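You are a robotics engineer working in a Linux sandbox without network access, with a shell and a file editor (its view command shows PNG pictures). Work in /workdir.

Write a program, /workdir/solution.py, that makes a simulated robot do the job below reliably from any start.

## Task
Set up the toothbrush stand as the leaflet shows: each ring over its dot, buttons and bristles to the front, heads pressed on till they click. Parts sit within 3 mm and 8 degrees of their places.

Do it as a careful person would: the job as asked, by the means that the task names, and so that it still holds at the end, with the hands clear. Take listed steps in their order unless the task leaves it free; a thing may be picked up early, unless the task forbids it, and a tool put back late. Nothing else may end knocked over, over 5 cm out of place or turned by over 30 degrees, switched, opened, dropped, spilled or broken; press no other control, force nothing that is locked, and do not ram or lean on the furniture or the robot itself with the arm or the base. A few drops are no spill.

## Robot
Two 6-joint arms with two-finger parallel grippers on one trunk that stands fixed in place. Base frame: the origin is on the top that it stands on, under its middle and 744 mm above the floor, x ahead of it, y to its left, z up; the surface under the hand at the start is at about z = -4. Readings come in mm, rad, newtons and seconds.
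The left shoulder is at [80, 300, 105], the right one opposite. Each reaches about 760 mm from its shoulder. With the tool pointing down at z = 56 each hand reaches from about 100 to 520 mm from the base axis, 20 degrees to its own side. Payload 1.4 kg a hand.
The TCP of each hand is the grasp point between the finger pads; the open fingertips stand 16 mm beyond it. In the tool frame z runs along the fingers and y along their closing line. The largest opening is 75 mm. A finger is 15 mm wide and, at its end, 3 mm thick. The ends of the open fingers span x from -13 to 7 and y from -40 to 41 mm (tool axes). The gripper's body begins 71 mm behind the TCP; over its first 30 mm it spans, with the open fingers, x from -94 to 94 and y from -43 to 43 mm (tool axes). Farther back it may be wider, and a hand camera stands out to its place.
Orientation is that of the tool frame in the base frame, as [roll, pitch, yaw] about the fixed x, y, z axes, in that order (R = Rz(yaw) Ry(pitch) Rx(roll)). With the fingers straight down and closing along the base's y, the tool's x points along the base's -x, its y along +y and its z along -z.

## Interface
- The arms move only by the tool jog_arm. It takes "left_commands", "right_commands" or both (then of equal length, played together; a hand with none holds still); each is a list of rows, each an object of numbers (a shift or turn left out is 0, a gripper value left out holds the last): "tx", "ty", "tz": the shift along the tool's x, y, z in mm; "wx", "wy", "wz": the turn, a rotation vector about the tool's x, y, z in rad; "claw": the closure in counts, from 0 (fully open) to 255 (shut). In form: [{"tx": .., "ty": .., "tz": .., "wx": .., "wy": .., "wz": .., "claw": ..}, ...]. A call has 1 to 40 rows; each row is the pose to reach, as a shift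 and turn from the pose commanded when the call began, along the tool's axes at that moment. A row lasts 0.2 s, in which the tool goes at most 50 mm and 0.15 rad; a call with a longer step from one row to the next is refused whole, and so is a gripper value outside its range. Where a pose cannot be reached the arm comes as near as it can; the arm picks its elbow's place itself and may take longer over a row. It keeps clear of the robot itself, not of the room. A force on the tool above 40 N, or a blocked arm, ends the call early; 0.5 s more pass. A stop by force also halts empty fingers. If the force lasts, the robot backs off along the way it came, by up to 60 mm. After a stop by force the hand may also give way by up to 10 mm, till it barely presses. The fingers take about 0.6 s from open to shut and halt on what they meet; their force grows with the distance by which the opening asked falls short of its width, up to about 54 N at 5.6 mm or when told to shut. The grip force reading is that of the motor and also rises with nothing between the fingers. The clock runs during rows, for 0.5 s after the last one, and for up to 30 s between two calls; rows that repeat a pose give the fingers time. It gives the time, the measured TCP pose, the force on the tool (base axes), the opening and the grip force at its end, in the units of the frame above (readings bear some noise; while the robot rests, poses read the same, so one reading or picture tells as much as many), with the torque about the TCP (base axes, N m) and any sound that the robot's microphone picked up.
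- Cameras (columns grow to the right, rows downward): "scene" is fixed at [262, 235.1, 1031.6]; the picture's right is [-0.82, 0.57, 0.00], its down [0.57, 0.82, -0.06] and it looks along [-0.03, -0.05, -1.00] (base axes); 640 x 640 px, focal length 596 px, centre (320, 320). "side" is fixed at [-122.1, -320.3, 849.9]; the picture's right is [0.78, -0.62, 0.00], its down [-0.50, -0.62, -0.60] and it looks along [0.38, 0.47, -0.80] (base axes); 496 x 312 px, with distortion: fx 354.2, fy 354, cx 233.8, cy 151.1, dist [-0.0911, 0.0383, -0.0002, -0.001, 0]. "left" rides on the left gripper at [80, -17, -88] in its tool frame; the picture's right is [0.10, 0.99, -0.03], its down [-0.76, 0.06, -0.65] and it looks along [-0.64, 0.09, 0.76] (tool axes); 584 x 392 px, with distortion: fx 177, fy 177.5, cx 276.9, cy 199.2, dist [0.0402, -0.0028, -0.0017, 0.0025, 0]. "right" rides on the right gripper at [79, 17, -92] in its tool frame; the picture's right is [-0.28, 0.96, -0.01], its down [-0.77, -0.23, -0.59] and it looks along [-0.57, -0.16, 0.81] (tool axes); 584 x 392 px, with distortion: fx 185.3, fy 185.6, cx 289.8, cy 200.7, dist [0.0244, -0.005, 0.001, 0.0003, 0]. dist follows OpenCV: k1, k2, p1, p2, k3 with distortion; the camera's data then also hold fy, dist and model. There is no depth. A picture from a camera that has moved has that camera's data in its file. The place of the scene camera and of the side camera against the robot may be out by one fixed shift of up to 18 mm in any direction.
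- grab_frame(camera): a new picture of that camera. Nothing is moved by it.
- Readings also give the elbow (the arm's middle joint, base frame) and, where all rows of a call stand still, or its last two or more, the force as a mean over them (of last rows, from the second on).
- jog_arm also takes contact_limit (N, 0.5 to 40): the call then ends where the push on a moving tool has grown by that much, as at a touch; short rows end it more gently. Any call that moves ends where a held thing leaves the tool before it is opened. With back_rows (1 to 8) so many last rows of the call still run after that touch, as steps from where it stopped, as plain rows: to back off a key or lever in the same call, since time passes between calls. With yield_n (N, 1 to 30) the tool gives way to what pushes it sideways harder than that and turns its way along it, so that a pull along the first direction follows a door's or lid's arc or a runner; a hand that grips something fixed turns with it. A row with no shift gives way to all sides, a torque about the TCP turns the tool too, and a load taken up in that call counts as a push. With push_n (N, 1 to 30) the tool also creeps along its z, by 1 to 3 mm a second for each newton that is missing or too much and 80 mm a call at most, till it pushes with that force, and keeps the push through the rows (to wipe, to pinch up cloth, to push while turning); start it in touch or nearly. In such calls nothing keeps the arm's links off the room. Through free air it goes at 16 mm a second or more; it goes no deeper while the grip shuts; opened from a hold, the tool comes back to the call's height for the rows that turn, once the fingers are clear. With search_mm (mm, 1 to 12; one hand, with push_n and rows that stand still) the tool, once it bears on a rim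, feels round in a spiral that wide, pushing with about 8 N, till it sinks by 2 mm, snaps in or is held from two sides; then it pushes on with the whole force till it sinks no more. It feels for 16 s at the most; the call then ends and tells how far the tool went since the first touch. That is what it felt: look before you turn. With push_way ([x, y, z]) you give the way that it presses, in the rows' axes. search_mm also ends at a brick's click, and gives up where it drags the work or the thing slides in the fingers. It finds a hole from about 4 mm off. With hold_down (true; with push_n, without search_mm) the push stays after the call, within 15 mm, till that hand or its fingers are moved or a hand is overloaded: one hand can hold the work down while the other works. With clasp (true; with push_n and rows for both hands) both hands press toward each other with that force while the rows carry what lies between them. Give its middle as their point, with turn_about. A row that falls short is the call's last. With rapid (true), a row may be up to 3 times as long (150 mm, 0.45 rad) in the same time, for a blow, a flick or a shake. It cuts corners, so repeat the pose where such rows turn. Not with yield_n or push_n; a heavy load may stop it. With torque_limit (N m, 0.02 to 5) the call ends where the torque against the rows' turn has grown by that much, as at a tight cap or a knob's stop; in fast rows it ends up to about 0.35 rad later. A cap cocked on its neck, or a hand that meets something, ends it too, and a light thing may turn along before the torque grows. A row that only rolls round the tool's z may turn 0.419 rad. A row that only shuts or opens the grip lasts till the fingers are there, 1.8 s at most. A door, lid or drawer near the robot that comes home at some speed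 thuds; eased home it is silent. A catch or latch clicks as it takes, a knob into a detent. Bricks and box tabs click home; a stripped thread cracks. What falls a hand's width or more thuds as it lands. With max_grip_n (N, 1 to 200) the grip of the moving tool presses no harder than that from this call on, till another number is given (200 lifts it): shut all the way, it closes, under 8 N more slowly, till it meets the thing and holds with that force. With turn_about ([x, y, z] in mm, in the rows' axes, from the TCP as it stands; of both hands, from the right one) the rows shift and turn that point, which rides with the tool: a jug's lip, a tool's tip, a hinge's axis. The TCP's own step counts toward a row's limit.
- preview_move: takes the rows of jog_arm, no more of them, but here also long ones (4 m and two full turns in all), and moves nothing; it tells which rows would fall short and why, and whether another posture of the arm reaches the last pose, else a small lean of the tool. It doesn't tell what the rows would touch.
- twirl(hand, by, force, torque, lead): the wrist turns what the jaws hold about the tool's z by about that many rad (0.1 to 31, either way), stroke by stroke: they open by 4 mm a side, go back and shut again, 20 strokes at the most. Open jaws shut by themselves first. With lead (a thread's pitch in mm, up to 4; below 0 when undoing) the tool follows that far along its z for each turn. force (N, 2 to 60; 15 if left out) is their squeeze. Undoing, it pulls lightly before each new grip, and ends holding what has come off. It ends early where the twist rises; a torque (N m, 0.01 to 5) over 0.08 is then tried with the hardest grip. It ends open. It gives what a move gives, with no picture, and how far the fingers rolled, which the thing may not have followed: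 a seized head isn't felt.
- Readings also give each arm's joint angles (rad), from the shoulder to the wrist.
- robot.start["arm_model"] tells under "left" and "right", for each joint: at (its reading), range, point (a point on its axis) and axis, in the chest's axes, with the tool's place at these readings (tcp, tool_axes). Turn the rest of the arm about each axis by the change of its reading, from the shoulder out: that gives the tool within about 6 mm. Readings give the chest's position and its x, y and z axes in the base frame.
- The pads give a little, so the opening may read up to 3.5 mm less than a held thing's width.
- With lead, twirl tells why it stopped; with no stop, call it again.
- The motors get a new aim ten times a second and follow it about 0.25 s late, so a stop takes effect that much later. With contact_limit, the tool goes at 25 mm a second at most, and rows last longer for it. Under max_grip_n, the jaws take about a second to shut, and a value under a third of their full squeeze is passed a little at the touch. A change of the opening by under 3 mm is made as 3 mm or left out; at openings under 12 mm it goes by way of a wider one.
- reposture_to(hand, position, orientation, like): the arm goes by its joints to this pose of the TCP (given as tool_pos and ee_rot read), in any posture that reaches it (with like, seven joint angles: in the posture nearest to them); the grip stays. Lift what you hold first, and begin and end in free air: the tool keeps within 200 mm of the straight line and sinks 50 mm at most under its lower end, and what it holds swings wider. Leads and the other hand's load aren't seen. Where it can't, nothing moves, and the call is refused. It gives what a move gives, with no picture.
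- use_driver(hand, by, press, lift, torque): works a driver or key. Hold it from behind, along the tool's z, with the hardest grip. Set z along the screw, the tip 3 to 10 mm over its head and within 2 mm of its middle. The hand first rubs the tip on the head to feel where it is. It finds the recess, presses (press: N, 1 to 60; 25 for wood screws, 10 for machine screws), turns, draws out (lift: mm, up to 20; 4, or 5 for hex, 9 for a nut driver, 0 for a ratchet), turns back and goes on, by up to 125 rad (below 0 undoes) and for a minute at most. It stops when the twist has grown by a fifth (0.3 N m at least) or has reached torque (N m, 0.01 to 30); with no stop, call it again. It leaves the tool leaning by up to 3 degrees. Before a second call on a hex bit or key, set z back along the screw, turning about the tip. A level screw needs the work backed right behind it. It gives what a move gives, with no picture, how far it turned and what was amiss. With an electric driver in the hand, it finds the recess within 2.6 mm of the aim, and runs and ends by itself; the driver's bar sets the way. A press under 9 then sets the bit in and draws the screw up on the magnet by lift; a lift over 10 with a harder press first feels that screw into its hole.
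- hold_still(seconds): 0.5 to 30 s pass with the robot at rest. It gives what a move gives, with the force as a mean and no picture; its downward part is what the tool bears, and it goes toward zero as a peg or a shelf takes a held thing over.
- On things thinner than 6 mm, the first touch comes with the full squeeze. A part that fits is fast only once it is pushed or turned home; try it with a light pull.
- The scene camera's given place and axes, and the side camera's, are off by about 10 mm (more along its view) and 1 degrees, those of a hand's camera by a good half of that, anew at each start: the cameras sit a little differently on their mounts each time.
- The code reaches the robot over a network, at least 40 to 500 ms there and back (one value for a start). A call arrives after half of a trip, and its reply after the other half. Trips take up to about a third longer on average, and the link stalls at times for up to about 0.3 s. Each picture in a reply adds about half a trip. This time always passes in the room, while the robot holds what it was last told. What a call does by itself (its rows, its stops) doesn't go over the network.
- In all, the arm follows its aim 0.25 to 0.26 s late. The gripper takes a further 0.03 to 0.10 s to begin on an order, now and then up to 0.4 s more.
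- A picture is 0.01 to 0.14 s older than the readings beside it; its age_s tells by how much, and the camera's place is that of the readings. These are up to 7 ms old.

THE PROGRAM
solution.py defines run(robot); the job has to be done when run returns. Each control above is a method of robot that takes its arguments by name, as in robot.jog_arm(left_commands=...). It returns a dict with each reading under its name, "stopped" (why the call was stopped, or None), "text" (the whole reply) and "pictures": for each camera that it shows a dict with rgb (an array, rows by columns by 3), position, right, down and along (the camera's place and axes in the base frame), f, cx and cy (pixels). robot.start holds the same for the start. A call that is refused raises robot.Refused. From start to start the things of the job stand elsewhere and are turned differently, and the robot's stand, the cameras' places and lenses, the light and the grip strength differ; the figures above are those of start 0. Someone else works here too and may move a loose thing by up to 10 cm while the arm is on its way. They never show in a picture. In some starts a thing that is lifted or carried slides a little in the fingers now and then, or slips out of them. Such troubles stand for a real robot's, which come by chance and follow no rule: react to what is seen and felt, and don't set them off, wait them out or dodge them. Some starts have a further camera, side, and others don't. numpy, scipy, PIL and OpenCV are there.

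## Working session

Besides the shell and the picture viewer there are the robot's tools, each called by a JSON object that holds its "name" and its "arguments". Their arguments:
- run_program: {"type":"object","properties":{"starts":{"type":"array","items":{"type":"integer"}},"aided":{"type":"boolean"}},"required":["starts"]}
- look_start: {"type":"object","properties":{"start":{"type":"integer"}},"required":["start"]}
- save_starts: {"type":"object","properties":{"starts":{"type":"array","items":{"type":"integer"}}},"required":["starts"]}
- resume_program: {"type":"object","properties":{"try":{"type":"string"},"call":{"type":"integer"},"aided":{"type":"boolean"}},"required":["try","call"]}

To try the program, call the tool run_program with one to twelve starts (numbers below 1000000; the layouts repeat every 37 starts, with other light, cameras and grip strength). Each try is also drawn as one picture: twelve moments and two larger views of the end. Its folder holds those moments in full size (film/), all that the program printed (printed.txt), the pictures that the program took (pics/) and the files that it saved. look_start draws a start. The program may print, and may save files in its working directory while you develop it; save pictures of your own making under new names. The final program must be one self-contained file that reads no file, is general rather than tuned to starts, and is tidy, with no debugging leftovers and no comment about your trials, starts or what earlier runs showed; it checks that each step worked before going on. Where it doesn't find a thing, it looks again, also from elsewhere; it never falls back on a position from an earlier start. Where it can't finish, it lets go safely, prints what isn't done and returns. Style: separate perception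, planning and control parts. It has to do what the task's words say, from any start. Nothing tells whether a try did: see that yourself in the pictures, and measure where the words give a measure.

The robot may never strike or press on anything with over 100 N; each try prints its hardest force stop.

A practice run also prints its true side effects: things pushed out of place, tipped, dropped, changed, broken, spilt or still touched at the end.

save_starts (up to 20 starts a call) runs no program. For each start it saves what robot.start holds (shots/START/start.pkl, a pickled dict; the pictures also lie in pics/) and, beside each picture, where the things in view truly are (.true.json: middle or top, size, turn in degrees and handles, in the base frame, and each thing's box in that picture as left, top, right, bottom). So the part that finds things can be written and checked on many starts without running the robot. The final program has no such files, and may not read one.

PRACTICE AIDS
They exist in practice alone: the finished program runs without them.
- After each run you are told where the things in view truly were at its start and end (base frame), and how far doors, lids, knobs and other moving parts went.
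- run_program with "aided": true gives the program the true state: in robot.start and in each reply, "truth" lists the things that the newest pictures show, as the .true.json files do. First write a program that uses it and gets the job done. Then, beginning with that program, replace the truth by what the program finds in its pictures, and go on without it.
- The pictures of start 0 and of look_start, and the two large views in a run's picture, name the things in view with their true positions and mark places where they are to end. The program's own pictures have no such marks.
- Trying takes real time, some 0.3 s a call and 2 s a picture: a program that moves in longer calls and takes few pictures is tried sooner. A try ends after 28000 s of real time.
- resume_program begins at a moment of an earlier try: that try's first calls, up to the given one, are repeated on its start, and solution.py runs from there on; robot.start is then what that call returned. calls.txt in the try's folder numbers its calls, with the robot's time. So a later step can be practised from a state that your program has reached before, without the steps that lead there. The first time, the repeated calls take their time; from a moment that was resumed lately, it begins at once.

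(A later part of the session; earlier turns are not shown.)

```bash
cd /workdir && cat src/70_job.py src/32_grips.py
```

```text
# ======================================================================================
# Control: the job
# ======================================================================================

class Job:
    """Brings the parts to their places, step by step."""

    ROUNDS, TRIES_A_ROUND = 3, 4

    def __init__(self, rig, scout):
        self.rig, self.scout, self.scene = rig, scout, scout.scene
        self.porter = Porter(rig, scout)
        self.places = leaflet_places(self.scene.site, self.scene.parts)
        self.shunned = []

    def plan(self, part, place, accepts=None):
        reaches = {hand: self.rig.reach(arm, part) for hand, arm in self.rig.arms.items()}
        return plan_transfer(part, self.scene.site.spot(place.spot), reaches, accepts, self.shunned)

    def loose_parts(self, place):
        seated = [other.occupant(self.scene) for other in self.places]
        return [part for part in self.scene.parts if place.takes(part) and part not in seated]

    def choose(self, place):
        """The loose part that is the easiest to bring to a place."""
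        if not self.loose_parts(place):
            self.scout.search((place.kind, place.colour), self.scene.site.pose[:3, 3], 800)
        if not self.loose_parts(place):
            place.tries += self.TRIES_A_ROUND
            raise Trouble("the part is not in sight")
        return min(self.loose_parts(place), key=lambda part: getattr(self.plan(part, place), "cost", np.inf))

    def verify(self, place, part):
        """Whether a part is down in its place and, if it can still be turned, faces the front."""
        seat = self.scene.site.spot(place.spot)
        rise, turn = self.scout.inspect(part, seat)
        debug("verify", str(place), rise, np.degrees(turn))
        if rise > 4:
            return False
        part.pose = seat @ make_pose(rot_z(turn))
        return part.kind is not HANDLE or abs(turn) < np.radians(4 if place.tries < 6 else 6.5)

    def advance(self, place):
        """Checks what is in a place, or brings a part one move nearer to being right there."""
        part = place.occupant(self.scene)
        if part is None:
            part = self.choose(place)
            self.scout.study(part)
        elif self.verify(place, part):
            place.done, self.scout.cleared = True, []
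            return
        transfer = self.plan(part, place, lambda hand, postures: self.rig.use(hand).accepts(postures))
        if transfer is None:
            place.tries += 1
            raise Trouble("the part cannot be gripped where it is")
        debug("plan", str(place), transfer.hand, transfer.cost, transfer.to_seat)
        self.porter.take(part, transfer)
        if transfer.to_seat:
            self.porter.seat(transfer.goal)
        else:
            self.porter.set_down(transfer.goal)

    def recover(self, place):
        """Frees the hand after a step went wrong, and finds out what has changed."""
        self.rig.track_held()
        part, porter = self.rig.held, self.porter
        if part is None:
            porter.draw_back()
        elif not porter.is_holding():
            if part is not place.occupant(self.scene):
                self.scout.lose(part)
            porter.let_go()
        elif norm(part.pose[:3, 3] - self.scene.site.spot(place.spot)[:3, 3]) < HANDLINGS[part.kind].catch:
            porter.let_go()
        else:
            porter.put_back()
            self.scout.locate_stand()
        self.scout.catch_up()

    def attempt(self, place):
        """Tries to advance a place, and to recover where that goes wrong."""
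        place.tries += 1
        for step in (self.advance, self.recover, self.recover, self.recover):
            try:
                return step(place)
            except Trouble as trouble:
                print(f"{place}: {trouble}")
                self.shunned.append(self.rig.arm.tool)
        if self.rig.held:
            self.porter.abandon()

    def work(self):
        for kind, rounds in itertools.product(STEPS, range(1, self.ROUNDS + 1)):
            for place in self.places:
                while (place.kind is kind and not place.done and place.tries < rounds * self.TRIES_A_ROUND
                       and all(other.done for other in place.below)):
                    self.attempt(place)

    def review(self):
        """Looks at the whole stand once more; the topmost parts that do not show count as not done."""
        views = self.scout.look_around(self.scene.site.spot(130 * UP)[:3, 3], 110, UP, 3, distance=240)
        debug("review", views, self.scene)
        amiss = [part for view in views for part in self.scene.out_of_place(view)]
        for place in self.places:
            if place.kind in (COVER, CUP) and place.occupant(self.scene) in amiss:
                debug("amiss", str(place))
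                place.done = False

    def finish(self):
        """Does the job, and returns the places that are not done."""
        self.work()
        with contextlib.suppress(Trouble):
            self.review()
        self.work()
        return [place for place in self.places if not place.done]


def run(robot):
    rig = Rig(robot)
    scout = Scout(rig)
    try:
        rig.unfold()
        scout.survey()
    except Trouble as trouble:
        print(f"Nothing is done: {trouble}.")
        return
    left_over = Job(rig, scout).finish()
    with contextlib.suppress(Trouble):
        rig.park()
    print("Not done: " + ", ".join(map(str, left_over)) + "." if left_over else "The toothbrush stand is set up.")


# ======================================================================================
# Planning: grips, and the places of the parts
# ======================================================================================

@dataclass(frozen=True)
class Handling:
    """How a kind of part is handled.

    Each hold is a height on the part's axis, and how far beyond the TCP that point lies. The part is lifted
    straight off the floor, and sinks by the plunge into its seat, which it enters a little toward the front.
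    Once it is lower than the catch, it may be let go.
    """
    holds: tuple
    squeeze: float
    lean: float
    lift: float
    plunge: float
    catch: float
    entry: float = 0.0


HANDLINGS = {HANDLE: Handling(((76, 6), (55, 8)), squeeze=35, lean=0.4, lift=30, plunge=22, catch=15),
             RING: Handling(((4.5, 13.5),), squeeze=22, lean=0.3, lift=15, plunge=29, catch=7),
             HEAD: Handling(((11, 10.5), (20, 10.5)), squeeze=200, lean=0.3, lift=25, plunge=20, catch=0),
             COVER: Handling(((19, 9), (14, 12)), squeeze=10, lean=0.4, lift=15, plunge=25, catch=12, entry=1.4),
             CUP: Handling(((64, 0), (42, 8), (20, 10)), squeeze=15, lean=0.3, lift=15, plunge=8, catch=2)}
PLAYS = (14, 8)
LEANS, BEARINGS = np.radians(np.arange(-180, 180, 6)), np.radians(np.arange(0, 360, 7.5))
SPUN = np.add.outer(*[np.arange(len(BEARINGS))] * 2) % len(BEARINGS)
HOVER, SNAP_TRAVEL = 15.0, 9.0


class Hold:
    """One way to hold a part: its width there, the opening to approach it with, and all grips.

    The grips are tool poses in the part's frame, by lean and bearing; the fingers close across its axis.
    """

    def __init__(self, part, height, depth, play):
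        scale, (radii, heights) = part.shape.scale, np.transpose(part.kind.profile)
        self.point, self.width = height * scale * UP, 2 * scale * np.interp(height, heights, radii)
        self.opening = 2 * max(part.kind.radius * scale, 9.5) + play
        rotations = rot_z(BEARINGS) @ rot_y(np.pi - LEANS)[:, None]
        self.grips = make_pose(rotations, self.point - depth * rotations[..., 2])
        x, _, z = np.moveaxis(apply_all(invert(self.grips[:, 0]), part.shape.rims().reshape(-1, 3)), 2, 0)
        self.fits_hand = ~((z < -60) & ((x < 12) | (x > 55))).any(1, keepdims=True)

    def squared(self, grip):
        """What a grip becomes as the pads close and centre the part between them."""
        grip = turned_about(self.point, swing(grip[:3, 1], grip[:3, 1] * [1, 1, 0])) @ grip
        return shifted(grip, unapply(grip, self.point)[1] * grip[:3, 1])


@dataclass
class Transfer:
    """A plan to move a part: the hand, the tool's pose in the part's frame, and the pose that the part is left in."""
    cost: float
    hand: str
    hold: Hold
    grip: np.ndarray
    goal: np.ndarray
    to_seat: bool


class GripPlanner:
    """Plans how a part, held in one way, gets to its seat: at once, or by way of a rest on the floor.

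    The shunned tool poses are those in which something went wrong before.
    """

    def __init__(self, part, hold, reaches, shunned):
        self.part, self.hold, self.reaches, self.shunned = part, hold, reaches, shunned

    def grip_costs(self, hand, pose, rise, accepts=None):
        """How awkward each grip is with the part in a pose, and lifted from there; infinite where it cannot be done.

        Where there are few others, grips close to the robot's body count too, if the robot accepts them.
        """
        reach, tools = self.reaches[hand], pose @ self.hold.grips
        joints, lifted = (reach.calibration.joints_for(shifted(tools, height * UP)) for height in (0, rise))
        slack, slant = reach.calibration.slack(np.array([joints, lifted])).min(0), abs(tools[..., 2, 1])
        able = (slack > 0.05) & (tools[..., 2, 2] < 0.3) & (slant < 0.45) & self.hold.fits_hand
        able &= reach.travel(joints, lifted) < 40 + 4 * rise
        joints, lifted = joints[able], lifted[able]
        margins, heights, gaps = reach.room(joints)
        costs = (np.where((margins > 0) & (heights > -0.8) & (gaps > -28), 12 / np.maximum(margins, 1) ** 1.5, np.inf)
                 + 0.4 * np.maximum(1.5 - heights, 0) + 0.07 * np.maximum(12 - gaps, 0) + 0.04 / slack[able]
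                 + 3 * slant[able] + 0.4 * joints[:, 4] ** 4)
        tight = np.flatnonzero(np.isfinite(costs) & (gaps < 3))
        asked = 60 if accepts and np.isfinite(costs).sum() - len(tight) < 40 else 0
        for rank, k in enumerate(tight[np.argsort(costs[tight])]):
            if rank >= asked or not accepts(hand, [lifted[k], joints[k]]):
                costs[k] = np.inf
        out = np.full(able.shape, np.inf)
        out[able] = costs + (norm(pose[:2, 3] - reach.kinematics.base[:2]) / 530) ** 6
        for tool in self.shunned:
            out += 2.5 * np.exp(-(((tools - tool)[..., :3, :] / [0.6, 0.6, 0.6, 60]) ** 2).sum((-1, -2)))
        return out

    def station(self, pose, rise, accepts=None):
        """Grip costs by hand, lean and bearing."""
        return np.array([self.grip_costs(hand, pose, rise, accepts) for hand in HANDS])

    @staticmethod
    def link(first, second):
        """The costs of going between two stations, by hand, lean, bearing and spin about the part's axis."""
        return first[..., None] + second[..., SPUN]

    def best(self, costs, pose, to_seat):
        hand, lean, bearing, spin = np.unravel_index(costs.argmin(), costs.shape)
        return Transfer(costs.min(), HANDS[hand], self.hold, self.hold.grips[lean, bearing],
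                        pose @ make_pose(rot_z(BEARINGS[spin])), to_seat)

    def plans(self, seat, rises, accepts):
        """Plans with ever more rests on the way. Of each, only the first transfer is given."""
        part, spins = self.part, abs(wrap(BEARINGS))
        facing = {HANDLE: 1.8 + 0.8 * spins, HEAD: np.inf}.get(part.kind, 0.0)
        facing = np.where(spins > 0.01, facing, 0)
        start = self.station(part.pose, rises[0], accepts)
        if not np.isfinite(start).any():
            return
        end = self.station(seat, rises[1]) + 0.8 * abs(LEANS - HANDLINGS[part.kind].lean)[:, None]
        if not (part.kind is HEAD and part.lying):
            yield self.best(self.link(start, end) + facing, seat, True)
        spots, uprights = self.free_spots(), []
        for turns in ([np.eye(3)], [lying_turn(part.kind, direction) for direction in around(6)]):
            plans = []
            for turn, spot in itertools.product(turns, spots):
                pose = resting_pose(part, turn, spot)
                rest = self.station(pose, HOVER)
                onward = 3 + self.link(end, rest).min((0, 1, 2))
                onward = (onward[SPUN] + facing).min(1) + (np.inf if part.kind is HEAD and len(turns) > 1 else 0)
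                for other, cost in uprights:
                    onward = np.minimum(onward, 3 + self.link(rest, other).min() + cost)
                if len(turns) == 1:
                    uprights.append((rest, onward.min()))
                plans.append(self.best(self.link(start, rest) + onward, pose, False))
            yield from sorted(plans, key=lambda plan: plan.cost)[:1]

    def free_spots(self):
        """A few spots of open floor that lie well for the arms."""
        terrain = self.reaches["left"].terrain
        site, size = terrain.scene.site, max(self.part.shape.middle[2], self.part.kind.radius) + 5
        spots = level_grid((140, -620), (470, 620), 15, 0).reshape(-1, 3)
        spots[:, 2], inside = site.floor(spots), site.inside_board(spots)
        spots = spots[(abs(inside) > size) & (inside > -130)]
        rings = [terrain.room(spots[:, None] + circle(radius, 3, around(24)))[0] >= 16
                 for radius in np.r_[0, size / 2, size + np.arange(0, 90, 15)]]
        openness = np.logical_and.accumulate(rings).sum(0)
        ways = np.array([norm((spots - reach.kinematics.base)[:, :2]) for reach in self.reaches.values()])
        costs = np.where(openness >= 3, abs(ways - 310).min(0) / 30 + ways.max(0) / 150 - openness, np.inf)
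        chosen = []
        while len(chosen) < 5 and np.isfinite(costs).any():
            chosen.append(spots[costs.argmin()])
            costs[norm(spots - chosen[-1]) < 90] = np.inf
        return chosen


def lift_for(part, site):
    handling = HANDLINGS[part.kind]
    return handling.plunge + HOVER if site.under_stand(part.middle) else handling.lift


def plan_transfer(part, seat, reaches, accepts, shunned):
    """The best next move of a part toward its seat, if any. Other holds and less play are tried only at need."""
    handling, best = HANDLINGS[part.kind], None
    rises = lift_for(part, reaches["left"].terrain.scene.site), handling.plunge + HOVER
    for rank, (play, (height, depth)) in enumerate(itertools.product(PLAYS, handling.holds)):
        hold = Hold(part, height, depth, play)
        opened = {hand: replace(reach, opening=hold.opening) for hand, reach in reaches.items()}
        for plan in GripPlanner(part, hold, opened, shunned).plans(seat, rises, accepts):
            plan.cost += rank
            best = plan if plan.cost < (best.cost if best else np.inf) else best
            if plan.cost < 7:
                break
        if best and best.cost < 12:
            break
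    return best


def standoff(reach, tool):
    """A posture from which the open hand can slide to a tool pose along a straight line."""
    back = unit(tool[:3, 2] * [-1, -1, 0] + 0.01 * tool[:3, 0])
    outward = unit((tool[:3, 3] - reach.kinematics.base) * [1, 1, 0])
    best_cost, best = np.inf, None
    for direction in (-tool[:3, 2], UP, back + UP, back, UP + 0.5 * outward, UP + [0.6, 0, 0], 0.3 * UP + back,
                      UP - back, 0.3 * UP - back):
        distances = np.arange(0, 121, 6.0)
        joints = reach.calibration.joints_for(shifted(tool, distances[:, None] * unit(direction)))
        joints = joints[np.logical_and.accumulate(reach.calibration.slack(joints) > 0.005)]
        margins, heights, gaps = reach.room(joints)
        for k in range(4, len(joints)):
            cost = (distances[k] / 60 + 16 / max(min(margins[k], heights[k], 16), 0.1) + 0.1 * max(-gaps[k], 0)
                    + 20 * (margins[:k] < min(margins[0], 4)).any() + max(min(gaps[0], 0) - gaps[:k + 1].min(), 0))
            if cost < best_cost - 0.1:
                best_cost, best = cost, joints[k]
    if best is None:
        raise Trouble("there is no room to draw the hand back")
    return best


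@dataclass(eq=False)
class Place:
    """Where a part belongs on the stand, and the places below it that must be filled first."""
    kind: Kind
    colour: str
    side: str
    spot: np.ndarray
    below: tuple = ()
    done: bool = False
    tries: int = 0

    def __str__(self):
        return f"{self.colour} {self.kind.name} ({self.side})"

    def takes(self, part):
        return (part.kind, part.colour) == (self.kind, self.colour)

    def occupant(self, scene):
        """The part that was last known to be in this place or right over it."""
        seat = scene.site.spot(self.spot)
        return next((part for part in scene.parts if self.takes(part) and not part.lying
                     and norm(unapply(seat, part.pose[:3, 3]) / [12, 12, 50]) < 1), None)


STEPS = (HANDLE, RING, HEAD, COVER, CUP)


def leaflet_places(site, parts):
    """All places in the leaflet's order. Within a step, the one farthest from the loose parts comes first."""
    places = [Place(CUP, "mint", side, spot) for side, spot in zip(HANDS, CUP_SEATS)]
    for side, socket, dot in zip(("left", "middle", "right"), SOCKETS, site.dot_colours):
        column = ()
        for kind, colour, spot in ((HANDLE, "white", (0, 0, 0)), (RING, dot, (0, 0, 125)), (HEAD, "white", (0, 0, 134)),
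                                   (COVER, "blue", (0.8, 0, 182))):
            column += (Place(kind, colour, side, socket + spot, column),)
        places += column

    def rank(place):
        way = sum(norm(part.middle - site.spot(place.spot)[:3, 3]) for part in parts if part.kind is place.kind)
        return STEPS.index(place.kind), -way

    return sorted(places, key=rank)
```

```bash
cd /workdir && cat src/30_plan.py src/05_things.py src/22_edges.py
```

```text
# ======================================================================================
# Planning: free room, paths and viewpoints
# ======================================================================================

READY, ASIDE = np.array([0, -0.6, 1.7, 1.3, 0, 0]), np.array([1.3, -0.6, 1.7, 1.3, 0, 0])
MIRRORS = {"left": np.ones(6), "right": np.array([-1, 1, 1, 1, -1, -1])}
TOUR = np.array([(0, -0.1, 1.4, 1.3, 0, 0), (-0.4, -0.5, 1.7, 1.4, 0, 0), (-1, -0.2, 1.6, 1.3, -0.4, 0.6),
                 (-0.9, -0.3, 1.9, 1.3, -1, 1.7), (-0.4, -0.2, 1.7, 1.3, -0.6, 1.3), (-0.2, -0.4, 1.7, 1.3, -0.3, 0.9),
                 (0, -0.1, 1.45, 1.3, 0.6, 1.1), (0.2, -0.7, 1.9, 1.3, 0.9, 0.1), (-0.9, 0, 1.35, 1.2, 0, 0),
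                 (-0.6, 0.2, 1.2, 1.3, 0.3, -0.8), (-0.2, -0.1, 1.7, 1.4, 0.9, -0.8), (0, -0.5, 1.95, 1.3, 0.7, -1.5),
                 (0.2, -0.2, 1.8, 1.3, 0.8, -1.8), (0.2, -0.3, 1.7, 1.3, 0.3, -0.9)])
SIDE_TOUR = np.array([(1.1, -0.6, 2.05, 1.3, 1, -1.7), (0.7, -0.1, 1.6, 1.3, 0.5, -0.8),
                      (1.5, -0.1, 1.7, 1.3, 0.7, -1.3), (1.2, -0.4, 1.7, 1.3, 0.2, -1)])


class Terrain:
    """The heights of all that stands around, grown by several margins."""

    STEP, LOW, HIGH = 2.0, np.array([-400, -1050]), np.array([900, 1050])
    MARGINS = np.array([0, 2, 4, 6, 8, 12, 16, 22])
    TALL = 2000

    def __init__(self, scene):
        self.scene = scene
        site, ground = scene.site, level_grid(self.LOW, self.HIGH, self.STEP, 0)
        self.floor = np.float32(site.floor(ground))
        at_home = (abs(ground[..., 1]) < 440) & (ground[..., 0] < 440)
        self.fixed = np.float32(np.select([site.far_off(ground) & ~at_home & ~site.next_door(ground),
                                           ~site.in_work_area(ground)], [self.TALL, self.floor + 130], -self.TALL))
        robot = [(circle(radius, 0, around(16)), top) for radius, top in ((58, 50), (36, 105), (30, self.TALL))]
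        for foot in ((60, 300, 0), (60, -300, 0)):
            robot += [(foot + circle(1, 0, around(4)) * [57, 150, 0], 5), (foot + circle(40, 0, around(16)), 120)]
        self.fixed = np.maximum(self.fixed, self.paint(robot + scene.clutter))
        self.layers = None

    def paint(self, slabs):
        heights = np.full(self.floor.shape, -self.TALL, np.float32)
        for outline, top in sorted(slabs, key=lambda slab: slab[1]):
            cells = np.int32(16 * (outline[:, :2] - self.LOW) / self.STEP)[:, ::-1].copy()
            cv2.fillConvexPoly(heights, cv2.convexHull(cells), float(top), shift=4)
        return heights

    def with_things(self, parts, clouds=()):
        """The terrain with the stand, some parts and some convex clouds of points on it."""
        site = self.scene.site
        clouds = list(clouds) + [apply(site.pose, site.shape.creases[:, 0] - 4 * UP)]
        for spots, size in ((SOCKETS, SOCKET_SIZE), (CUP_SEATS, CUP_SEAT_SIZE)):
            clouds += list(apply(site.pose, site.scale * (spots[:, None] + circle(*size, around(16)))))
        for part in parts:
            clouds += list(apply(part.pose, part.shape.rims()))
        terrain = copy.copy(self)
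        heights = np.maximum(self.fixed, self.paint([(cloud, cloud[:, 2].max() + 1) for cloud in clouds]))
        layers = []
        for margin in range(2, self.MARGINS[-1] + 1, 2):
            brush = cv2.MORPH_RECT if margin % 4 == 0 else cv2.MORPH_CROSS
            heights = cv2.dilate(heights, cv2.getStructuringElement(brush, (3, 3)))
            if margin in self.MARGINS:
                layers.append(heights.ravel() + margin)
        terrain.layers = np.array(layers)
        return terrain

    def cells(self, points):
        index = np.clip(np.rint((points[..., :2] - np.float32(self.LOW)) / self.STEP).astype(np.int32),
                        0, np.int32(self.floor.shape) - 1)
        return index[..., 0] * self.floor.shape[1] + index[..., 1]

    def buries(self, part):
        """Whether a part would lie largely inside something else."""
        axis = apply(part.pose, part.shape.discs[:, :3])
        return (axis[:, 2] < self.fixed.ravel()[self.cells(axis)]).mean() > 0.3

    def room(self, clouds):
        """For each cloud of points, the margin that it keeps from things and its height over the floor."""
        cells, heights = self.cells(clouds), clouds[..., 2]
        close = heights <= self.layers[-1][cells]
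        passed = np.full(cells.shape, len(self.layers), np.int8)
        passed[close] = (heights[close] > self.layers[:, cells[close]]).sum(0)
        return self.MARGINS[passed.min(1)], (heights - self.floor.ravel()[cells]).min(1)


@dataclass
class Reach:
    """What one arm can do in a terrain, with a given opening and load. The load is a cloud in the tool's frame."""
    calibration: ArmCalibration
    shape: ArmShape
    terrain: Terrain
    opening: float
    load: np.ndarray = None

    LEVERS = np.array([380, 330, 330, 220, 170, 100])
    BODY_GAP = 17.0

    @property
    def kinematics(self):
        return self.calibration.kinematics

    def room(self, joints):
        """For each posture: the margin from things, the height over the floor and the spare gap to the robot itself."""
        margins, heights, gaps = np.zeros((3, len(joints)))
        in_reach, joints = self.calibration.slack(joints) > 0, np.nan_to_num(joints)
        for first in range(0, len(joints), 200):
            batch = slice(first, first + 200)
            tools = self.calibration.tool_at(joints[batch])
            hand, links = self.shape.skin(joints[batch], tools, self.opening)
            motor = self.calibration.motor_joints(joints[batch])
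            gaps[batch] = self.shape.gap_to_body(motor, unapply(tools[0], hand[0, ::5])) - self.BODY_GAP
            load = [] if self.load is None else [apply_all(tools, self.load)]
            margins[batch], heights[batch] = self.terrain.room(np.concatenate([hand, links] + load, 1))
        return np.array([np.where(in_reach, margins, -50), heights, gaps])

    def clearance(self, joints):
        return self.room(joints).min(0)

    def travel(self, first, second):
        return norm((first - second) * self.LEVERS)

    def detours(self, joints):
        """Postures above a posture, with the hand tipped outward as its height needs."""
        tool, outward = self.calibration.tool_at(joints), circle(1, 0, joints[0])
        moves = list(itertools.product((40, 90, 150, 220), (0, 0.3, 0.6), (0, -70))) + [(20, 0, 50), (70, 0, 70)]
        poses = [shifted(turned_about(tool[:3, 3], tip * np.cross(outward, UP)) @ tool, rise * UP + out * outward)
                 for rise, tip, out in moves]
        return np.vstack([self.calibration.joints_for(np.array(poses)), np.r_[joints[0], READY[1:]]])

    def path(self, start, goal):
        """The shortest chain of postures that keeps well clear; near its ends it may be as close as they are."""
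        if self.calibration.slack(goal) <= 0:
            raise Trouble("the goal is out of reach")
        scattered = CHANCE.uniform([0, -0.9, 0.8, 0.4, -0.8, -1.5], [1, 0.5, 2.2, 1.45, 0.8, 1.5], (30, 6))
        scattered[:, 0] = start[0] + scattered[:, 0] * (goal[0] - start[0])
        stops = np.vstack([self.detours(start), self.detours(goal), self.detours((start + goal) / 2), scattered])
        stops = stops[self.calibration.slack(stops) > 0.04]
        ends = np.array([start, goal])
        least = self.room(ends) - [[3], [3], [1]]
        least[0] -= 10 * (least[0] <= -3)

        def is_clear(joints, gain):
            needed = (least[:, None] + gain * self.travel(joints[:, None], ends)).min(2)
            return (self.room(joints) >= np.minimum(needed, min(1, 5 * gain) * np.array([[22], [22], [10]]))).all(0)

        for gain in (0.2, 0.08, 0.03):
            nodes = np.vstack([ends, stops[is_clear(stops, gain)]])
            costs, checked = self.travel(nodes[:, None], nodes) + 40, set()
            for _ in range(250):
                parents = dijkstra(costs, indices=1, return_predecessors=True)[1]
                if parents[0] < 0:
                    break
                chain = [0]
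                while chain[-1] != 1:
                    chain.append(parents[chain[-1]])
                for a, b in (pair for pair in itertools.pairwise(chain) if pair not in checked):
                    if not is_clear(np.linspace(nodes[a], nodes[b], int(costs[a, b] / 10)), gain).all():
                        costs[a, b] = costs[b, a] = np.inf
                        break
                    checked.add((a, b))
                else:
                    return nodes[chain[1:]]
        raise Trouble("there is no clear way for the arm")

    def viewpoint(self, lens, here, target, size, liking, lowest):
        """The best posture from which the camera sees a ball around a target, with its cost.

        The liking gives costs for offsets from the target to the camera. The hand keeps above a lowest height.
        """
        count, pick = 5000, CHANCE.uniform
        rotations = (rot_z(heading(target - self.kinematics.base) + pick(-0.7, 0.7, count))
                     @ rot_y(np.pi - pick(-0.5, 1.3, count)) @ rot_x(pick(-0.9, 0.9, count)) @ rot_z(pick(-1.9, 1.9, count)))
        distances = np.exp(pick(np.log(65), np.log(420), count))
        spots = lens.eye + lens.rays(pick(0.12, 0.88, (count, 2)) * lens.size) * distances[:, None]
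        ball = size * np.vstack([np.eye(3), -np.eye(3), np.zeros(3)])
        framed = lens.shows(lens.project(spots[:, None] + ball), 8).all(1)
        tools = make_pose(rotations, target - np.einsum("nij,nj->ni", rotations, spots))
        joints = self.calibration.joints_for(tools)
        offsets = (tools @ lens.pose)[:, :3, 3] - target
        off_centre = norm((lens.project(spots) - lens.centre) / lens.focal)
        costs = liking(offsets) + self.travel(joints, here) / 1500 + 0.25 * off_centre ** 2
        order = np.flatnonzero(framed & (self.calibration.slack(joints) > 0.08) & (tools[:, 2, 3] > lowest + 10))
        order = order[np.argsort(costs[order])][:400]
        steps = np.linspace((1.5 * size + 10) / distances[order], 1, 40, axis=1)
        margins, heights, gaps = self.room(joints[order])
        in_sight = self.terrain.room(target + steps[..., None] * offsets[order, None])[0] > 0
        good = (margins >= 16) & (heights > lowest) & (gaps > 10) & in_sight
        return (costs[order[good][0]], joints[order[good][0]]) if good.any() else (np.inf, None)


# ======================================================================================
# The things of the job, at their nominal size
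# ======================================================================================

class Shape:
    """A rigid thing, as creases that can show as edges and as a stack of thin discs.

    A crease is a point, a tangent and the normals of the two faces that meet there.
    A disc is a centre, an axis, a radius, the slope of its rim and half its thickness.
    """

    def __init__(self, scale):
        self.scale = scale
        self.creases = np.zeros((0, 4, 3))
        self.marks = np.zeros((0, 4, 3))
        self.discs = np.zeros((0, 9))

    def middle(self):
        return UP * self.creases[:, 0, 2].max() / 2

    def add_wall(self, profile, centres, angles, pose=np.eye(4)):
        """Adds the creases of a profile of (radius, height) that is swept around some centres."""
        profile = self.scale * np.array(profile, float)
        steps = np.diff(np.vstack([profile[0] * [0, 1], profile, profile[-1] * [0, 1]]), axis=0)
        normals = unit(steps[:, ::-1] * [1, -1])
        for corner, below, above in zip(profile, normals, normals[1:]):
            rows = np.stack([self.scale * centres + circle(*corner, angles), circle(1, 0, angles + np.pi / 2),
                             circle(*below, angles), circle(*above, angles)], 1) @ pose[:3, :3].T
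            rows[:, 0] += pose[:3, 3]
            self.creases = np.vstack([self.creases, rows])

    def add_round(self, profile, rotation=np.eye(3), position=(0, 0, 0)):
        pose = make_pose(rotation, self.scale * np.array(position))
        self.add_wall(profile, 0, around(int(10 + 2 * max(radius for radius, _ in profile))), pose)
        for low, high in itertools.pairwise(self.scale * np.array(profile, float)):
            count = int(np.ceil((high[1] - low[1]) / 2.5))
            for share in (np.arange(count) + 0.5) / max(count, 1):
                radius, height = low + share * (high - low)
                disc = np.r_[apply(pose, height * UP), pose[:3, 2], radius, np.divide(*(high - low)),
                             (high[1] - low[1]) / count / 2]
                self.discs = np.vstack([self.discs, disc])

    def add_mark(self, points, tangents, normals):
        """Adds the border of a painted patch."""
        rows = np.stack(np.broadcast_arrays(self.scale * points, tangents, 0 * points, normals), 1)
        self.marks = np.vstack([self.marks, rows])

    def outline(self, eye, marks=True):
        """Points of the edges that an eye can see, each with the direction out of the thing."""
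        creases = np.vstack([self.creases, self.marks]) if marks else self.creases
        sight = eye - creases[:, 0]
        first, second = ((creases[:, 2:] * sight[:, None]).sum(2) > 0.02 * norm(sight)[:, None]).T
        outward = unit(np.cross(creases[:, 1], sight)) * np.where(second, 1, -1)[:, None]
        points, directions = [creases[first != second, 0]], [outward[first != second]]
        centres, axes, radii, slopes, _ = np.hsplit(self.discs, [3, 6, 7, 8])
        rise = ((eye - centres) * axes).sum(1, keepdims=True)
        level = eye - centres - rise * axes
        cosine = (radii + slopes * rise) / np.maximum(norm(level), 1e-6)[:, None]
        grazed = abs(cosine[:, 0]) < 1
        for side in (-1, 1):
            radial = cosine * unit(level) + side * np.sqrt(abs(1 - cosine ** 2)) * np.cross(axes, unit(level))
            points.append((centres + radii * radial)[grazed])
            directions.append(unit(radial - slopes * axes)[grazed])
        points, directions = np.vstack(points), np.vstack(directions)
        seen = ~self.hides(eye, points + 0.6 * directions, 0.0, behind=not marks)
        return points[seen], directions[seen]

    def hides(self, eye, points, margin, behind=False):
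        """Which lines of sight pass through the thing, before their points or also behind them."""
        centres, axes, (radii, slopes, halves) = self.discs[:, :3] - eye, self.discs[:, 3:6], self.discs[:, 6:].T
        rays = unit(points - eye)
        climb, height, ahead = rays @ axes.T + 1e-9, (centres * axes).sum(1), rays @ centres.T
        nearest = (ahead - climb * height) / np.maximum(1 - climb ** 2, 1e-9)
        nearest = np.clip(nearest, height / climb - halves / abs(climb), height / climb + halves / abs(climb))
        radial = nearest ** 2 - 2 * nearest * ahead + (centres ** 2).sum(1) - (nearest * climb - height) ** 2
        inside = radial < (radii + slopes * (nearest * climb - height) + margin) ** 2
        return (inside & (nearest > 0) & (behind | (nearest < norm(points - eye)[:, None]))).any(1)

    def rims(self, count=12):
        """Points around each disc."""
        centres, axes, radii = self.discs[:, None, :3], self.discs[:, None, 3:6], self.discs[:, None, 6:7]
        sideways, angles = np.array([0.0, 1.0, 0.0]), around(count)[:, None]
        return centres + radii * (np.cos(angles) * sideways + np.sin(angles) * np.cross(axes, sideways))


@dataclass(frozen=True)
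class Kind:
    """A sort of part. Its frame has its origin under its foot, z up and x to its front."""
    name: str
    profile: tuple
    plainest: float
    keyed: bool = False
    reversible: bool = False
    taper: float = 0.0

    @property
    def radius(self):
        return max(radius for radius, _ in self.profile)


HANDLE = Kind("handle", ((12.0, 0), (13.6, 2), (13.6, 98), (11.0, 125), (4.3, 125), (4.3, 142), (1.3, 147),
                         (1.3, 153.5)), 110, keyed=True)
RING = Kind("ring", ((9.3, 0), (10.4, 1.2), (10.4, 7.8), (9.3, 9)), 8, reversible=True)
HEAD = Kind("head", ((7.7, 0), (7.4, 22), (3.5, 47), (3.3, 62)), 66, keyed=True)
COVER = Kind("cover", ((11.6, 0), (11.6, 26.8), (11.0, 27.8)), 26)
CUP = Kind("cup", ((21.6, 0), (27.1, 77.5)), 60, taper=0.071)
BRUSH, BRUSH_HEIGHT = ((5.0, -4), (6.3, -3), (6.3, 2.1), (5.6, 2.1), (5.6, 8.8)), 67.5
CIRCLE_MARKS = {RING: ((5.1, 9, 1), (5.1, 0, -1)), COVER: ((11.5, 27.3, 1), (11.5, 27.3, -1)), CUP: ((24.9, 77.5, 1),)}
PANEL_HEIGHTS, PANEL_ANGLE = (36, 103), 0.645

PLATE, PLATE_CORNER, PLATE_TOP = ((28, 0), (28, 15), (26, 18)), (22, 134), 18
DOTS, DOT_RADIUS = np.array([(30, 56 * k, PLATE_TOP) for k in (-1, 0, 1)]), 10.3
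SOCKETS, SOCKET_SIZE = np.array([(-11.4, 56 * k, PLATE_TOP) for k in (-1, 0, 1)]), (18.5, 22)
CUP_SEATS, CUP_SEAT_SIZE = np.array([(0, 126 * k, PLATE_TOP) for k in (-1, 1)]), (27.5, 8)
PEGS_FROM_BOARD_CORNER, PEG_SIZE = np.array([(-57 - 75 * k, -45, 0) for k in range(3)]), (4.5, 10)


@functools.cache
def part_shape(kind, scale):
    shape = Shape(scale)
    shape.add_round(kind.profile)
    if kind is HEAD:
        shape.add_round(BRUSH, rot_y(np.pi / 2), BRUSH_HEIGHT * UP)
    for radius, height, facing in CIRCLE_MARKS.get(kind, ()):
        angles = around(int(10 + 2 * radius))
        shape.add_mark(circle(radius, height, angles), circle(facing, 0, angles + np.pi / 2), facing * UP)
    if kind is HANDLE:
        arc = np.linspace(-0.8, 0.8, 7) * PANEL_ANGLE
        for side, height in zip((-1, 1), PANEL_HEIGHTS):
            shape.add_mark(circle(kind.radius, np.linspace(*PANEL_HEIGHTS, 24)[1:-1], side * PANEL_ANGLE),
                           side * UP, circle(1, 0, side * PANEL_ANGLE))
            shape.add_mark(circle(kind.radius, height, arc), circle(-side, 0, arc + np.pi / 2), circle(1, 0, arc))
    return shape


@functools.cache
def stand_shape(scale):
    shape = Shape(scale)
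    angles = around(32)
    signs = np.sign(circle(1, 0, angles))
    along = np.linspace(-0.97, 0.97, 40)
    centres = np.vstack([signs] + [np.c_[0 * along + side, along, 0 * along] for side in (1, -1)]
                        + [np.c_[along, 0 * along + side, 0 * along][::3] for side in (1, -1)])
    turns = np.r_[angles, np.repeat([0, np.pi], 40), np.repeat([np.pi / 2, -np.pi / 2], 14)]
    shape.add_wall(PLATE, centres * np.r_[PLATE_CORNER, 0], turns)
    for dot in DOTS:
        shape.add_mark(dot + circle(DOT_RADIUS, 0, angles), circle(1, 0, angles + np.pi / 2), UP)
    return shape


# ======================================================================================
# Perception: fitting outlines to the edges in pictures
# ======================================================================================

def find_edges(view, points, outward, reach):
    """Looks across projected outline points for the nearest strong edge.

    Returns how many pixels outward each edge lies, the directions of the search and a weight for each.
    """
    pixels = view.project(points)
    along = unit(view.project(points + 0.1 * np.cross(unit(points - view.eye), outward)) - pixels)
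    across = along[:, ::-1] * [1, -1]
    steps = np.arange(-np.ceil(2 * reach) - 2, np.ceil(2 * reach) + 3) / 2
    line = pixels[:, None] + steps[:, None] * across[:, None]
    strips = view.sample(view.levels, np.hstack([line + side * along[:, None] for side in (-0.8, 0, 0.8)]))
    profile = strips.reshape(len(points), 3, len(steps), 3).mean(1)
    slope = norm(profile[:, 2:] - profile[:, :-2])
    before, here, after, steps = slope[:, :-2], slope[:, 1:-1], slope[:, 2:], steps[2:-2]
    score = np.sqrt(here) * ((here >= before) & (here > after)) * np.exp(-0.5 * (steps / reach) ** 2)
    pick = np.arange(len(points)), score.argmax(1)
    before, here, after = before[pick], here[pick], after[pick]
    offset = steps[pick[1]] + np.clip(0.25 * (after - before) / np.maximum(2 * here - before - after, 1e-6), -0.3, 0.3)
    return offset, across, (score[pick] > 0) * np.clip((here - 4) / 12, 0, 1)


def open_to_view(view, points, others):
    """Which points the picture shows, clear of the robot and of other things."""
    seen = view.shows(view.project(points)) & (unapply(view.pose, points)[..., 2] > 20)
    for other in others:
        if seen.any():
            seen[seen] = ~other.hides(view.eye, points[seen])
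    return seen


@dataclass
class Fit:
    """A fitted pose, the growth in size, the share of the outline that lies on edges, and the share in view."""
    pose: np.ndarray
    growth: float
    support: float
    seen: float


def fit_outline(shape, pose, views, freedom, others=(), reach=4.0, pivot=None, growth=0.0):
    """Moves a shape until its outline lies on the pictures' edges.

    The columns of freedom are the likely errors of the pose: shifts and turns about the pivot.
    Each picture may be out by a small shift of its own, and all edges by a common swell.
    """
    pivot = apply(pose, shape.middle) if pivot is None else pivot
    size = freedom.shape[1]
    values = np.zeros(size + 2 + 2 * len(views))

    def current():
        motion = freedom @ values[:size]
        return shifted(turned_about(pivot, motion[3:]) @ pose, motion[:3]), pivot + motion[:3], 1 + growth * values[size]

    for span in np.maximum(reach * 0.72 ** np.arange(8), 1.5):
        moved, centre, grown = current()
        normal, pull = np.eye(len(values)), -values.copy()
        on_edge = in_view = best_share = 0.0
        for k, view in enumerate(views):
            points, outward = shape.outline(unapply(moved, view.eye))
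            points, outward = apply(moved, grown * points), outward @ moved[:3, :3].T
            seen = open_to_view(view, points, others)
            if seen.sum() < 5:
                continue
            points, outward, pixel = points[seen], outward[seen], view.pixel_size(centre)
            offsets, across, weights = find_edges(view, points, outward, span)
            gradient = ((view.project(points[:, None] + 0.1 * np.eye(3)) - view.project(points)[:, None])
                        * across[:, None]).sum(2) / 0.1
            slopes = np.zeros((len(points), len(values)))
            slopes[:, :size] = np.hstack([gradient, np.cross(points - centre, gradient)]) @ freedom
            slopes[:, size] = growth * (gradient * (points - moved[:3, 3])).sum(1)
            slopes[:, size + 1] = 0.2
            slopes[:, size + 2 + 2 * k:size + 4 + 2 * k] = across * view.doubt / pixel
            errors = offsets - slopes[:, size + 1:] @ values[size + 1:]
            worth = min(1.0, 1.2 / pixel) ** 2
            on_edge += worth * ((weights > 0.15) & (abs(errors) < max(0.8, 0.7 / pixel))).sum()
            in_view, best_share = in_view + worth * len(points), max(best_share, seen.mean())
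            weights = worth * weights / (1 + (errors / (0.35 * span)) ** 2) / 0.8 ** 2
            normal += slopes.T @ (slopes * weights[:, None])
            pull += slopes.T @ (weights * errors)
        values += np.linalg.solve(normal, pull)
    moved, _, grown = current()
    return Fit(moved, grown, on_edge / max(in_view, 1e-6), best_share)
```

```bash
cd /workdir && cat dev/t70.py; cat dev/ed.py; ls /tmp/hand.pkl; ls; ls -d runs/* 2>/dev/null | tail -8; cat dev/harness.py
```

```text
from harness import *
D=pickle.load(open('/tmp/hand.pkl','rb')); ok=[]
for run,l,n,v,pal,p,O,t in D:
    if p.kind.name!=sys.argv[1]: continue
    pal.balance(v); v.doubt=.5; p=replace(p,kind=KN[p.kind.name]); y=v.tool[:3,1]; ax=p.pose[:3,2]; side=np.cross(y,ax)
    piv=apply(p.pose,unapply(p.pose,apply(v.tool,[0,0,{'cup':0,'handle':6}.get(p.kind.name,10)]))*UP); R=[]
    for s in (0,6,12,18,24,30)[:{'cup':3,'handle':6,'head':6}.get(p.kind.name,2)]:
        for a in (0,.1,-.1,.22,-.22):
            q=replace(p,pose=turned_about(piv,a*y)@shifted(p.pose,-s*ax)); fr=np.zeros((6,3)); fr[:3,0]=2*ax; fr[:3,1]=1.*side; fr[:,2]=.04*np.r_[np.cross(y,q.middle-piv),y]
            q=sharpen(q,[v],pal,O,fr,4); R.append((q.dbg[1],q.dbg[0],s,a,q))
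    b=max(R,key=lambda r:r[0]+.3*r[1]); g=np.array([-1,0,1.5]); e0=p.middle-t['centre']-g; f=lambda q:'(%.1f %.1f t%.0f)'%((q.middle-t['centre']-g)@side,(q.middle-t['centre']-g)[2],np.degrees(np.arccos(q.pose[2,2])))
    moved=norm(e0)>4.5 or t['tilt']>4
    if moved or norm(b[4].pose[:3,3]-R[0][4].pose[:3,3])>3: print(run[1:3]+run[-2:],l,n,'MOVED' if moved else 'still','t',t['tilt'],f(p),'nom %.2f %.2f'%R[0][:2],f(R[0][4]),'best %.2f %.2f'%b[:2],f(b[4]))
    if not moved: ok.append((*R[0][:2],e0@side,(R[0][4].middle-t['centre']-g)@side,(R[0][4].pose-p.pose)[:3,3]@side,(R[0][4].pose-p.pose)[2,3]))
    v.tints=None; v.__dict__.pop('levels')
ok=np.array(ok); print(len(ok),'min',ok.min(0).round(2),'mean',ok.mean(0).round(2),'sd',ok.std(0).round(2))
def sub(p,*pairs):
    p=p if p[0]=='/' else __import__('glob').glob('/workdir/src/'+p+'*')[0]; s=open(p).read()
    for a,b in zip(pairs[::2],pairs[1::2]):
        assert s.count(a)>=1,(p,a); s=s.replace(a,b)
    open(p,'w').write(s)
def block(p,a,b,new):
    "replaces from the text a up to (not including) the text b"
    p=__import__('glob').glob('/workdir/src/'+p+'*')[0]; s=open(p).read(); i=s.index(a); j=s.index(b,i+1) if b else len(s); open(p,'w').write(s[:i]+new+s[j:])
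/tmp/hand.pkl
dev
frozen
pics
runs
shots
solution.py
src
start0
runs/024_start6
runs/024_start7
runs/025_start0
runs/025_start2
runs/025_start3
runs/025_start4
runs/025_start7
runs/025_start9
"dev: records a try (replies + snapshots), compares with the truth, and can replay the first calls of an earlier try"
import os; os.environ.setdefault('OMP_NUM_THREADS','1'); os.environ.setdefault('OPENBLAS_NUM_THREADS','1')
import sys,time,traceback,resource; sys.path.insert(0,'/workdir/dev')
import lib; from lib import *
cv2.setNumThreads(1)
def stream(f):
    f=open(f,'rb')
    while True:
        try: yield pickle.load(f)
        except (EOFError,pickle.UnpicklingError): return
LIMIT=850
class Done(BaseException): pass
class Rec:
    def __init__(s,robot,old=None,upto=0,out='.'):
        s.r=robot; s.old=stream(f'/workdir/runs/{old}/calls.pkl') if old else None; s.upto=upto; s.n=0; s.f=open(out+'/calls.pkl','wb'); s.log=open(out+'/log.txt','w',buffering=1); s.snap=open(out+'/snaps.pkl','wb')
        s.start=next(s.old) if old else dict(robot.start); pickle.dump(s.start,s.f); s.Refused=robot.Refused if robot else type('Refused',(Exception,),{}); s.truth=s.start.get('truth',[]); s.all={}; lib.debug=s.debug
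        s.said=0
        def say(*a):
            s.said+=1; s.debug('PRINT',*map(str,a))
            if s.said<7 or a[0][0] in 'NT': print(f'[{s.n}]',str(a[0])[:130])
        lib.print=say
    def __getattr__(s,name):
        def call(**k):
            if s.n<s.upto:
                try: n,k0,r=next(s.old)
                except StopIteration: raise Done()
                if n!=name or not same(k,k0): s.debug('DIVERGED',n,name); print('DIVERGED at',s.n,n,name); raise Done()
            elif s.r is None or s.n>LIMIT or os.path.exists("/tmp/stop"): raise Done()
            elif s.pending and name=='jog_arm': r=s.inject(k)
            else: r=dict(getattr(s.r,name)(**k))
            s.n+=1; pickle.dump((name,k,r),s.f); s.f.flush(); s.truth=r.get('truth') or []
            if s.n<90:
                for t in s.truth: s.all[t['name'],tuple(t['centre'])]=t
            if r.get('heard') or r.get('stopped'): s.debug('HEARD',str(r.get('heard')),str(r.get('stopped')))
            return r
        return call
    pending=False; drops=0; rng=None
    def inject(s,k):
        s.pending=False; key=[x for x in k if x.endswith('_commands')][0]; rows=k[key]; i=int(s.rng.integers(0,max(len(rows)-4,1)))
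        wide=float(np.clip((76-s.width-12)/.3,0,255)); rows=rows[:i]+[dict(x,claw=wide) for x in rows[i:i+3]]
        s.r.jog_arm(**{key:rows}); r=dict(s.r.jog_arm(**{key:[dict(claw=255)]*3})); r['stopped']='INJECTED drop'; return r
    def debug(s,*a):
        if a[0]=='gripped': s.width=a[1]
        if a[0]=='lifted' and s.drops:
            s.rng=s.rng or np.random.default_rng(int(abs(s.start['left_tool_pos'][0])*10)); s.pending=s.rng.random()<s.drops
        V=[x for x in a if isinstance(x,list) and x and isinstance(x[0],View)]; S=[x for x in a if isinstance(x,Scene)]; P=[x for x in a if isinstance(x,Part)]
        T=list(s.all.values()) if a[0]=='survey' else s.truth
        if V and S:
            lean=lambda p:replace(p,shape=None); site=copy.copy(S[0].site); site.shape=None
            pickle.dump(dict(label=a[0],n=s.n,views=[{k:(np.packbits(x) if k=='blocked' else x) for k,x in v.__dict__.items() if k not in('levels','tints')} for v in V[0]],site=site,palette=S[0].palette,parts=[lean(p) for p in S[0].parts],
                clutter=S[0].clutter if a[0] in('survey','search') else None,part=lean(P[0]) if P else None,index=next((i for i,p in enumerate(S[0].parts) if P and p is P[0]),None),truth=T),s.snap); s.snap.flush()
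        s.log.write(f'{s.n} '+' '.join(('\n    ' if len(P)>3 else '')+versus(x,T) if isinstance(x,Part) else '%.2f'%x if isinstance(x,(float,np.floating)) else str(x) for x in a if not isinstance(x,Scene) and not any(x is v for v in V))+'\n')
def same(a,b):
    if isinstance(a,dict): return a.keys()==b.keys() and all(same(a[k],b[k]) for k in a)
    if isinstance(a,list): return len(a)==len(b) and all(same(x,y) for x,y in zip(a,b))
    return abs(a-b)<.02 if isinstance(a,float) else a==b
def nearest(p,T):
    c=[t for t in T if t['name'].endswith(p.kind.name)]
    return min(c,key=lambda t:norm(p.middle-t['centre'])) if c else None
def versus(p,T):
    t=nearest(p,T); o='%s %s y%.0f t%.0f s%.2f'%(p,p.middle.round().astype(int),np.degrees(heading(p.pose[:3,0])),np.degrees(np.arccos(np.clip(p.pose[2,2],-1,1))),p.score)
    if t: o+=' {d%s'%(p.middle-t['centre']).round(1)+(' dy%.0f'%np.degrees(wrap(heading(p.pose[:3,0])-np.radians(t['yaw']-90))) if p.kind.keyed else '')+' t%s}'%t['tilt']
    return o
def snaps(run,labels=None):
    for e in stream(f'/workdir/runs/{run}/snaps.pkl'):
        if labels and not e['label'].startswith(labels): continue
        V=[]
        for d in e['views']:
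            v=View.__new__(View); v.__dict__.update(d); v.blocked=np.unpackbits(v.blocked)[:v.rgb.size//3].reshape(v.rgb.shape[:2])>0; e['palette'].balance(v); V.append(v)
        site=e['site']; site.shape=stand_shape(site.scale); S=Scene(site,e['palette']); S.parts=e['parts']; S.clutter=e['clutter']
        for p in S.parts+[e['part']]*(e['part'] is not None): p.shape=part_shape(p.kind,site.scale)
        yield e['label'],e['n'],V,S,(S.parts[e['index']] if e['index'] is not None else e['part']),e['truth']
def go(robot,old=None,upto=0,out='.',drops=0,limit=1300):
    global LIMIT; LIMIT=limit
    R=Rec(robot,old,upto,out); R.drops=drops; t0=time.time()
    try: lib.run(R)
    except Done: pass
    except Exception: print(''.join(traceback.format_exc().splitlines(True)[-7:])); R.log.write(traceback.format_exc())
    print('calls',R.n,'cpu %.0f real %.0f mem %d'%(time.process_time(),time.time()-t0,resource.getrusage(0).ru_maxrss//1024))
if __name__=='__main__':
    os.makedirs('/tmp/replay',exist_ok=True); go(None,sys.argv[1],int(sys.argv[2]) if len(sys.argv)>2 else 10**6,'/tmp/replay')
```

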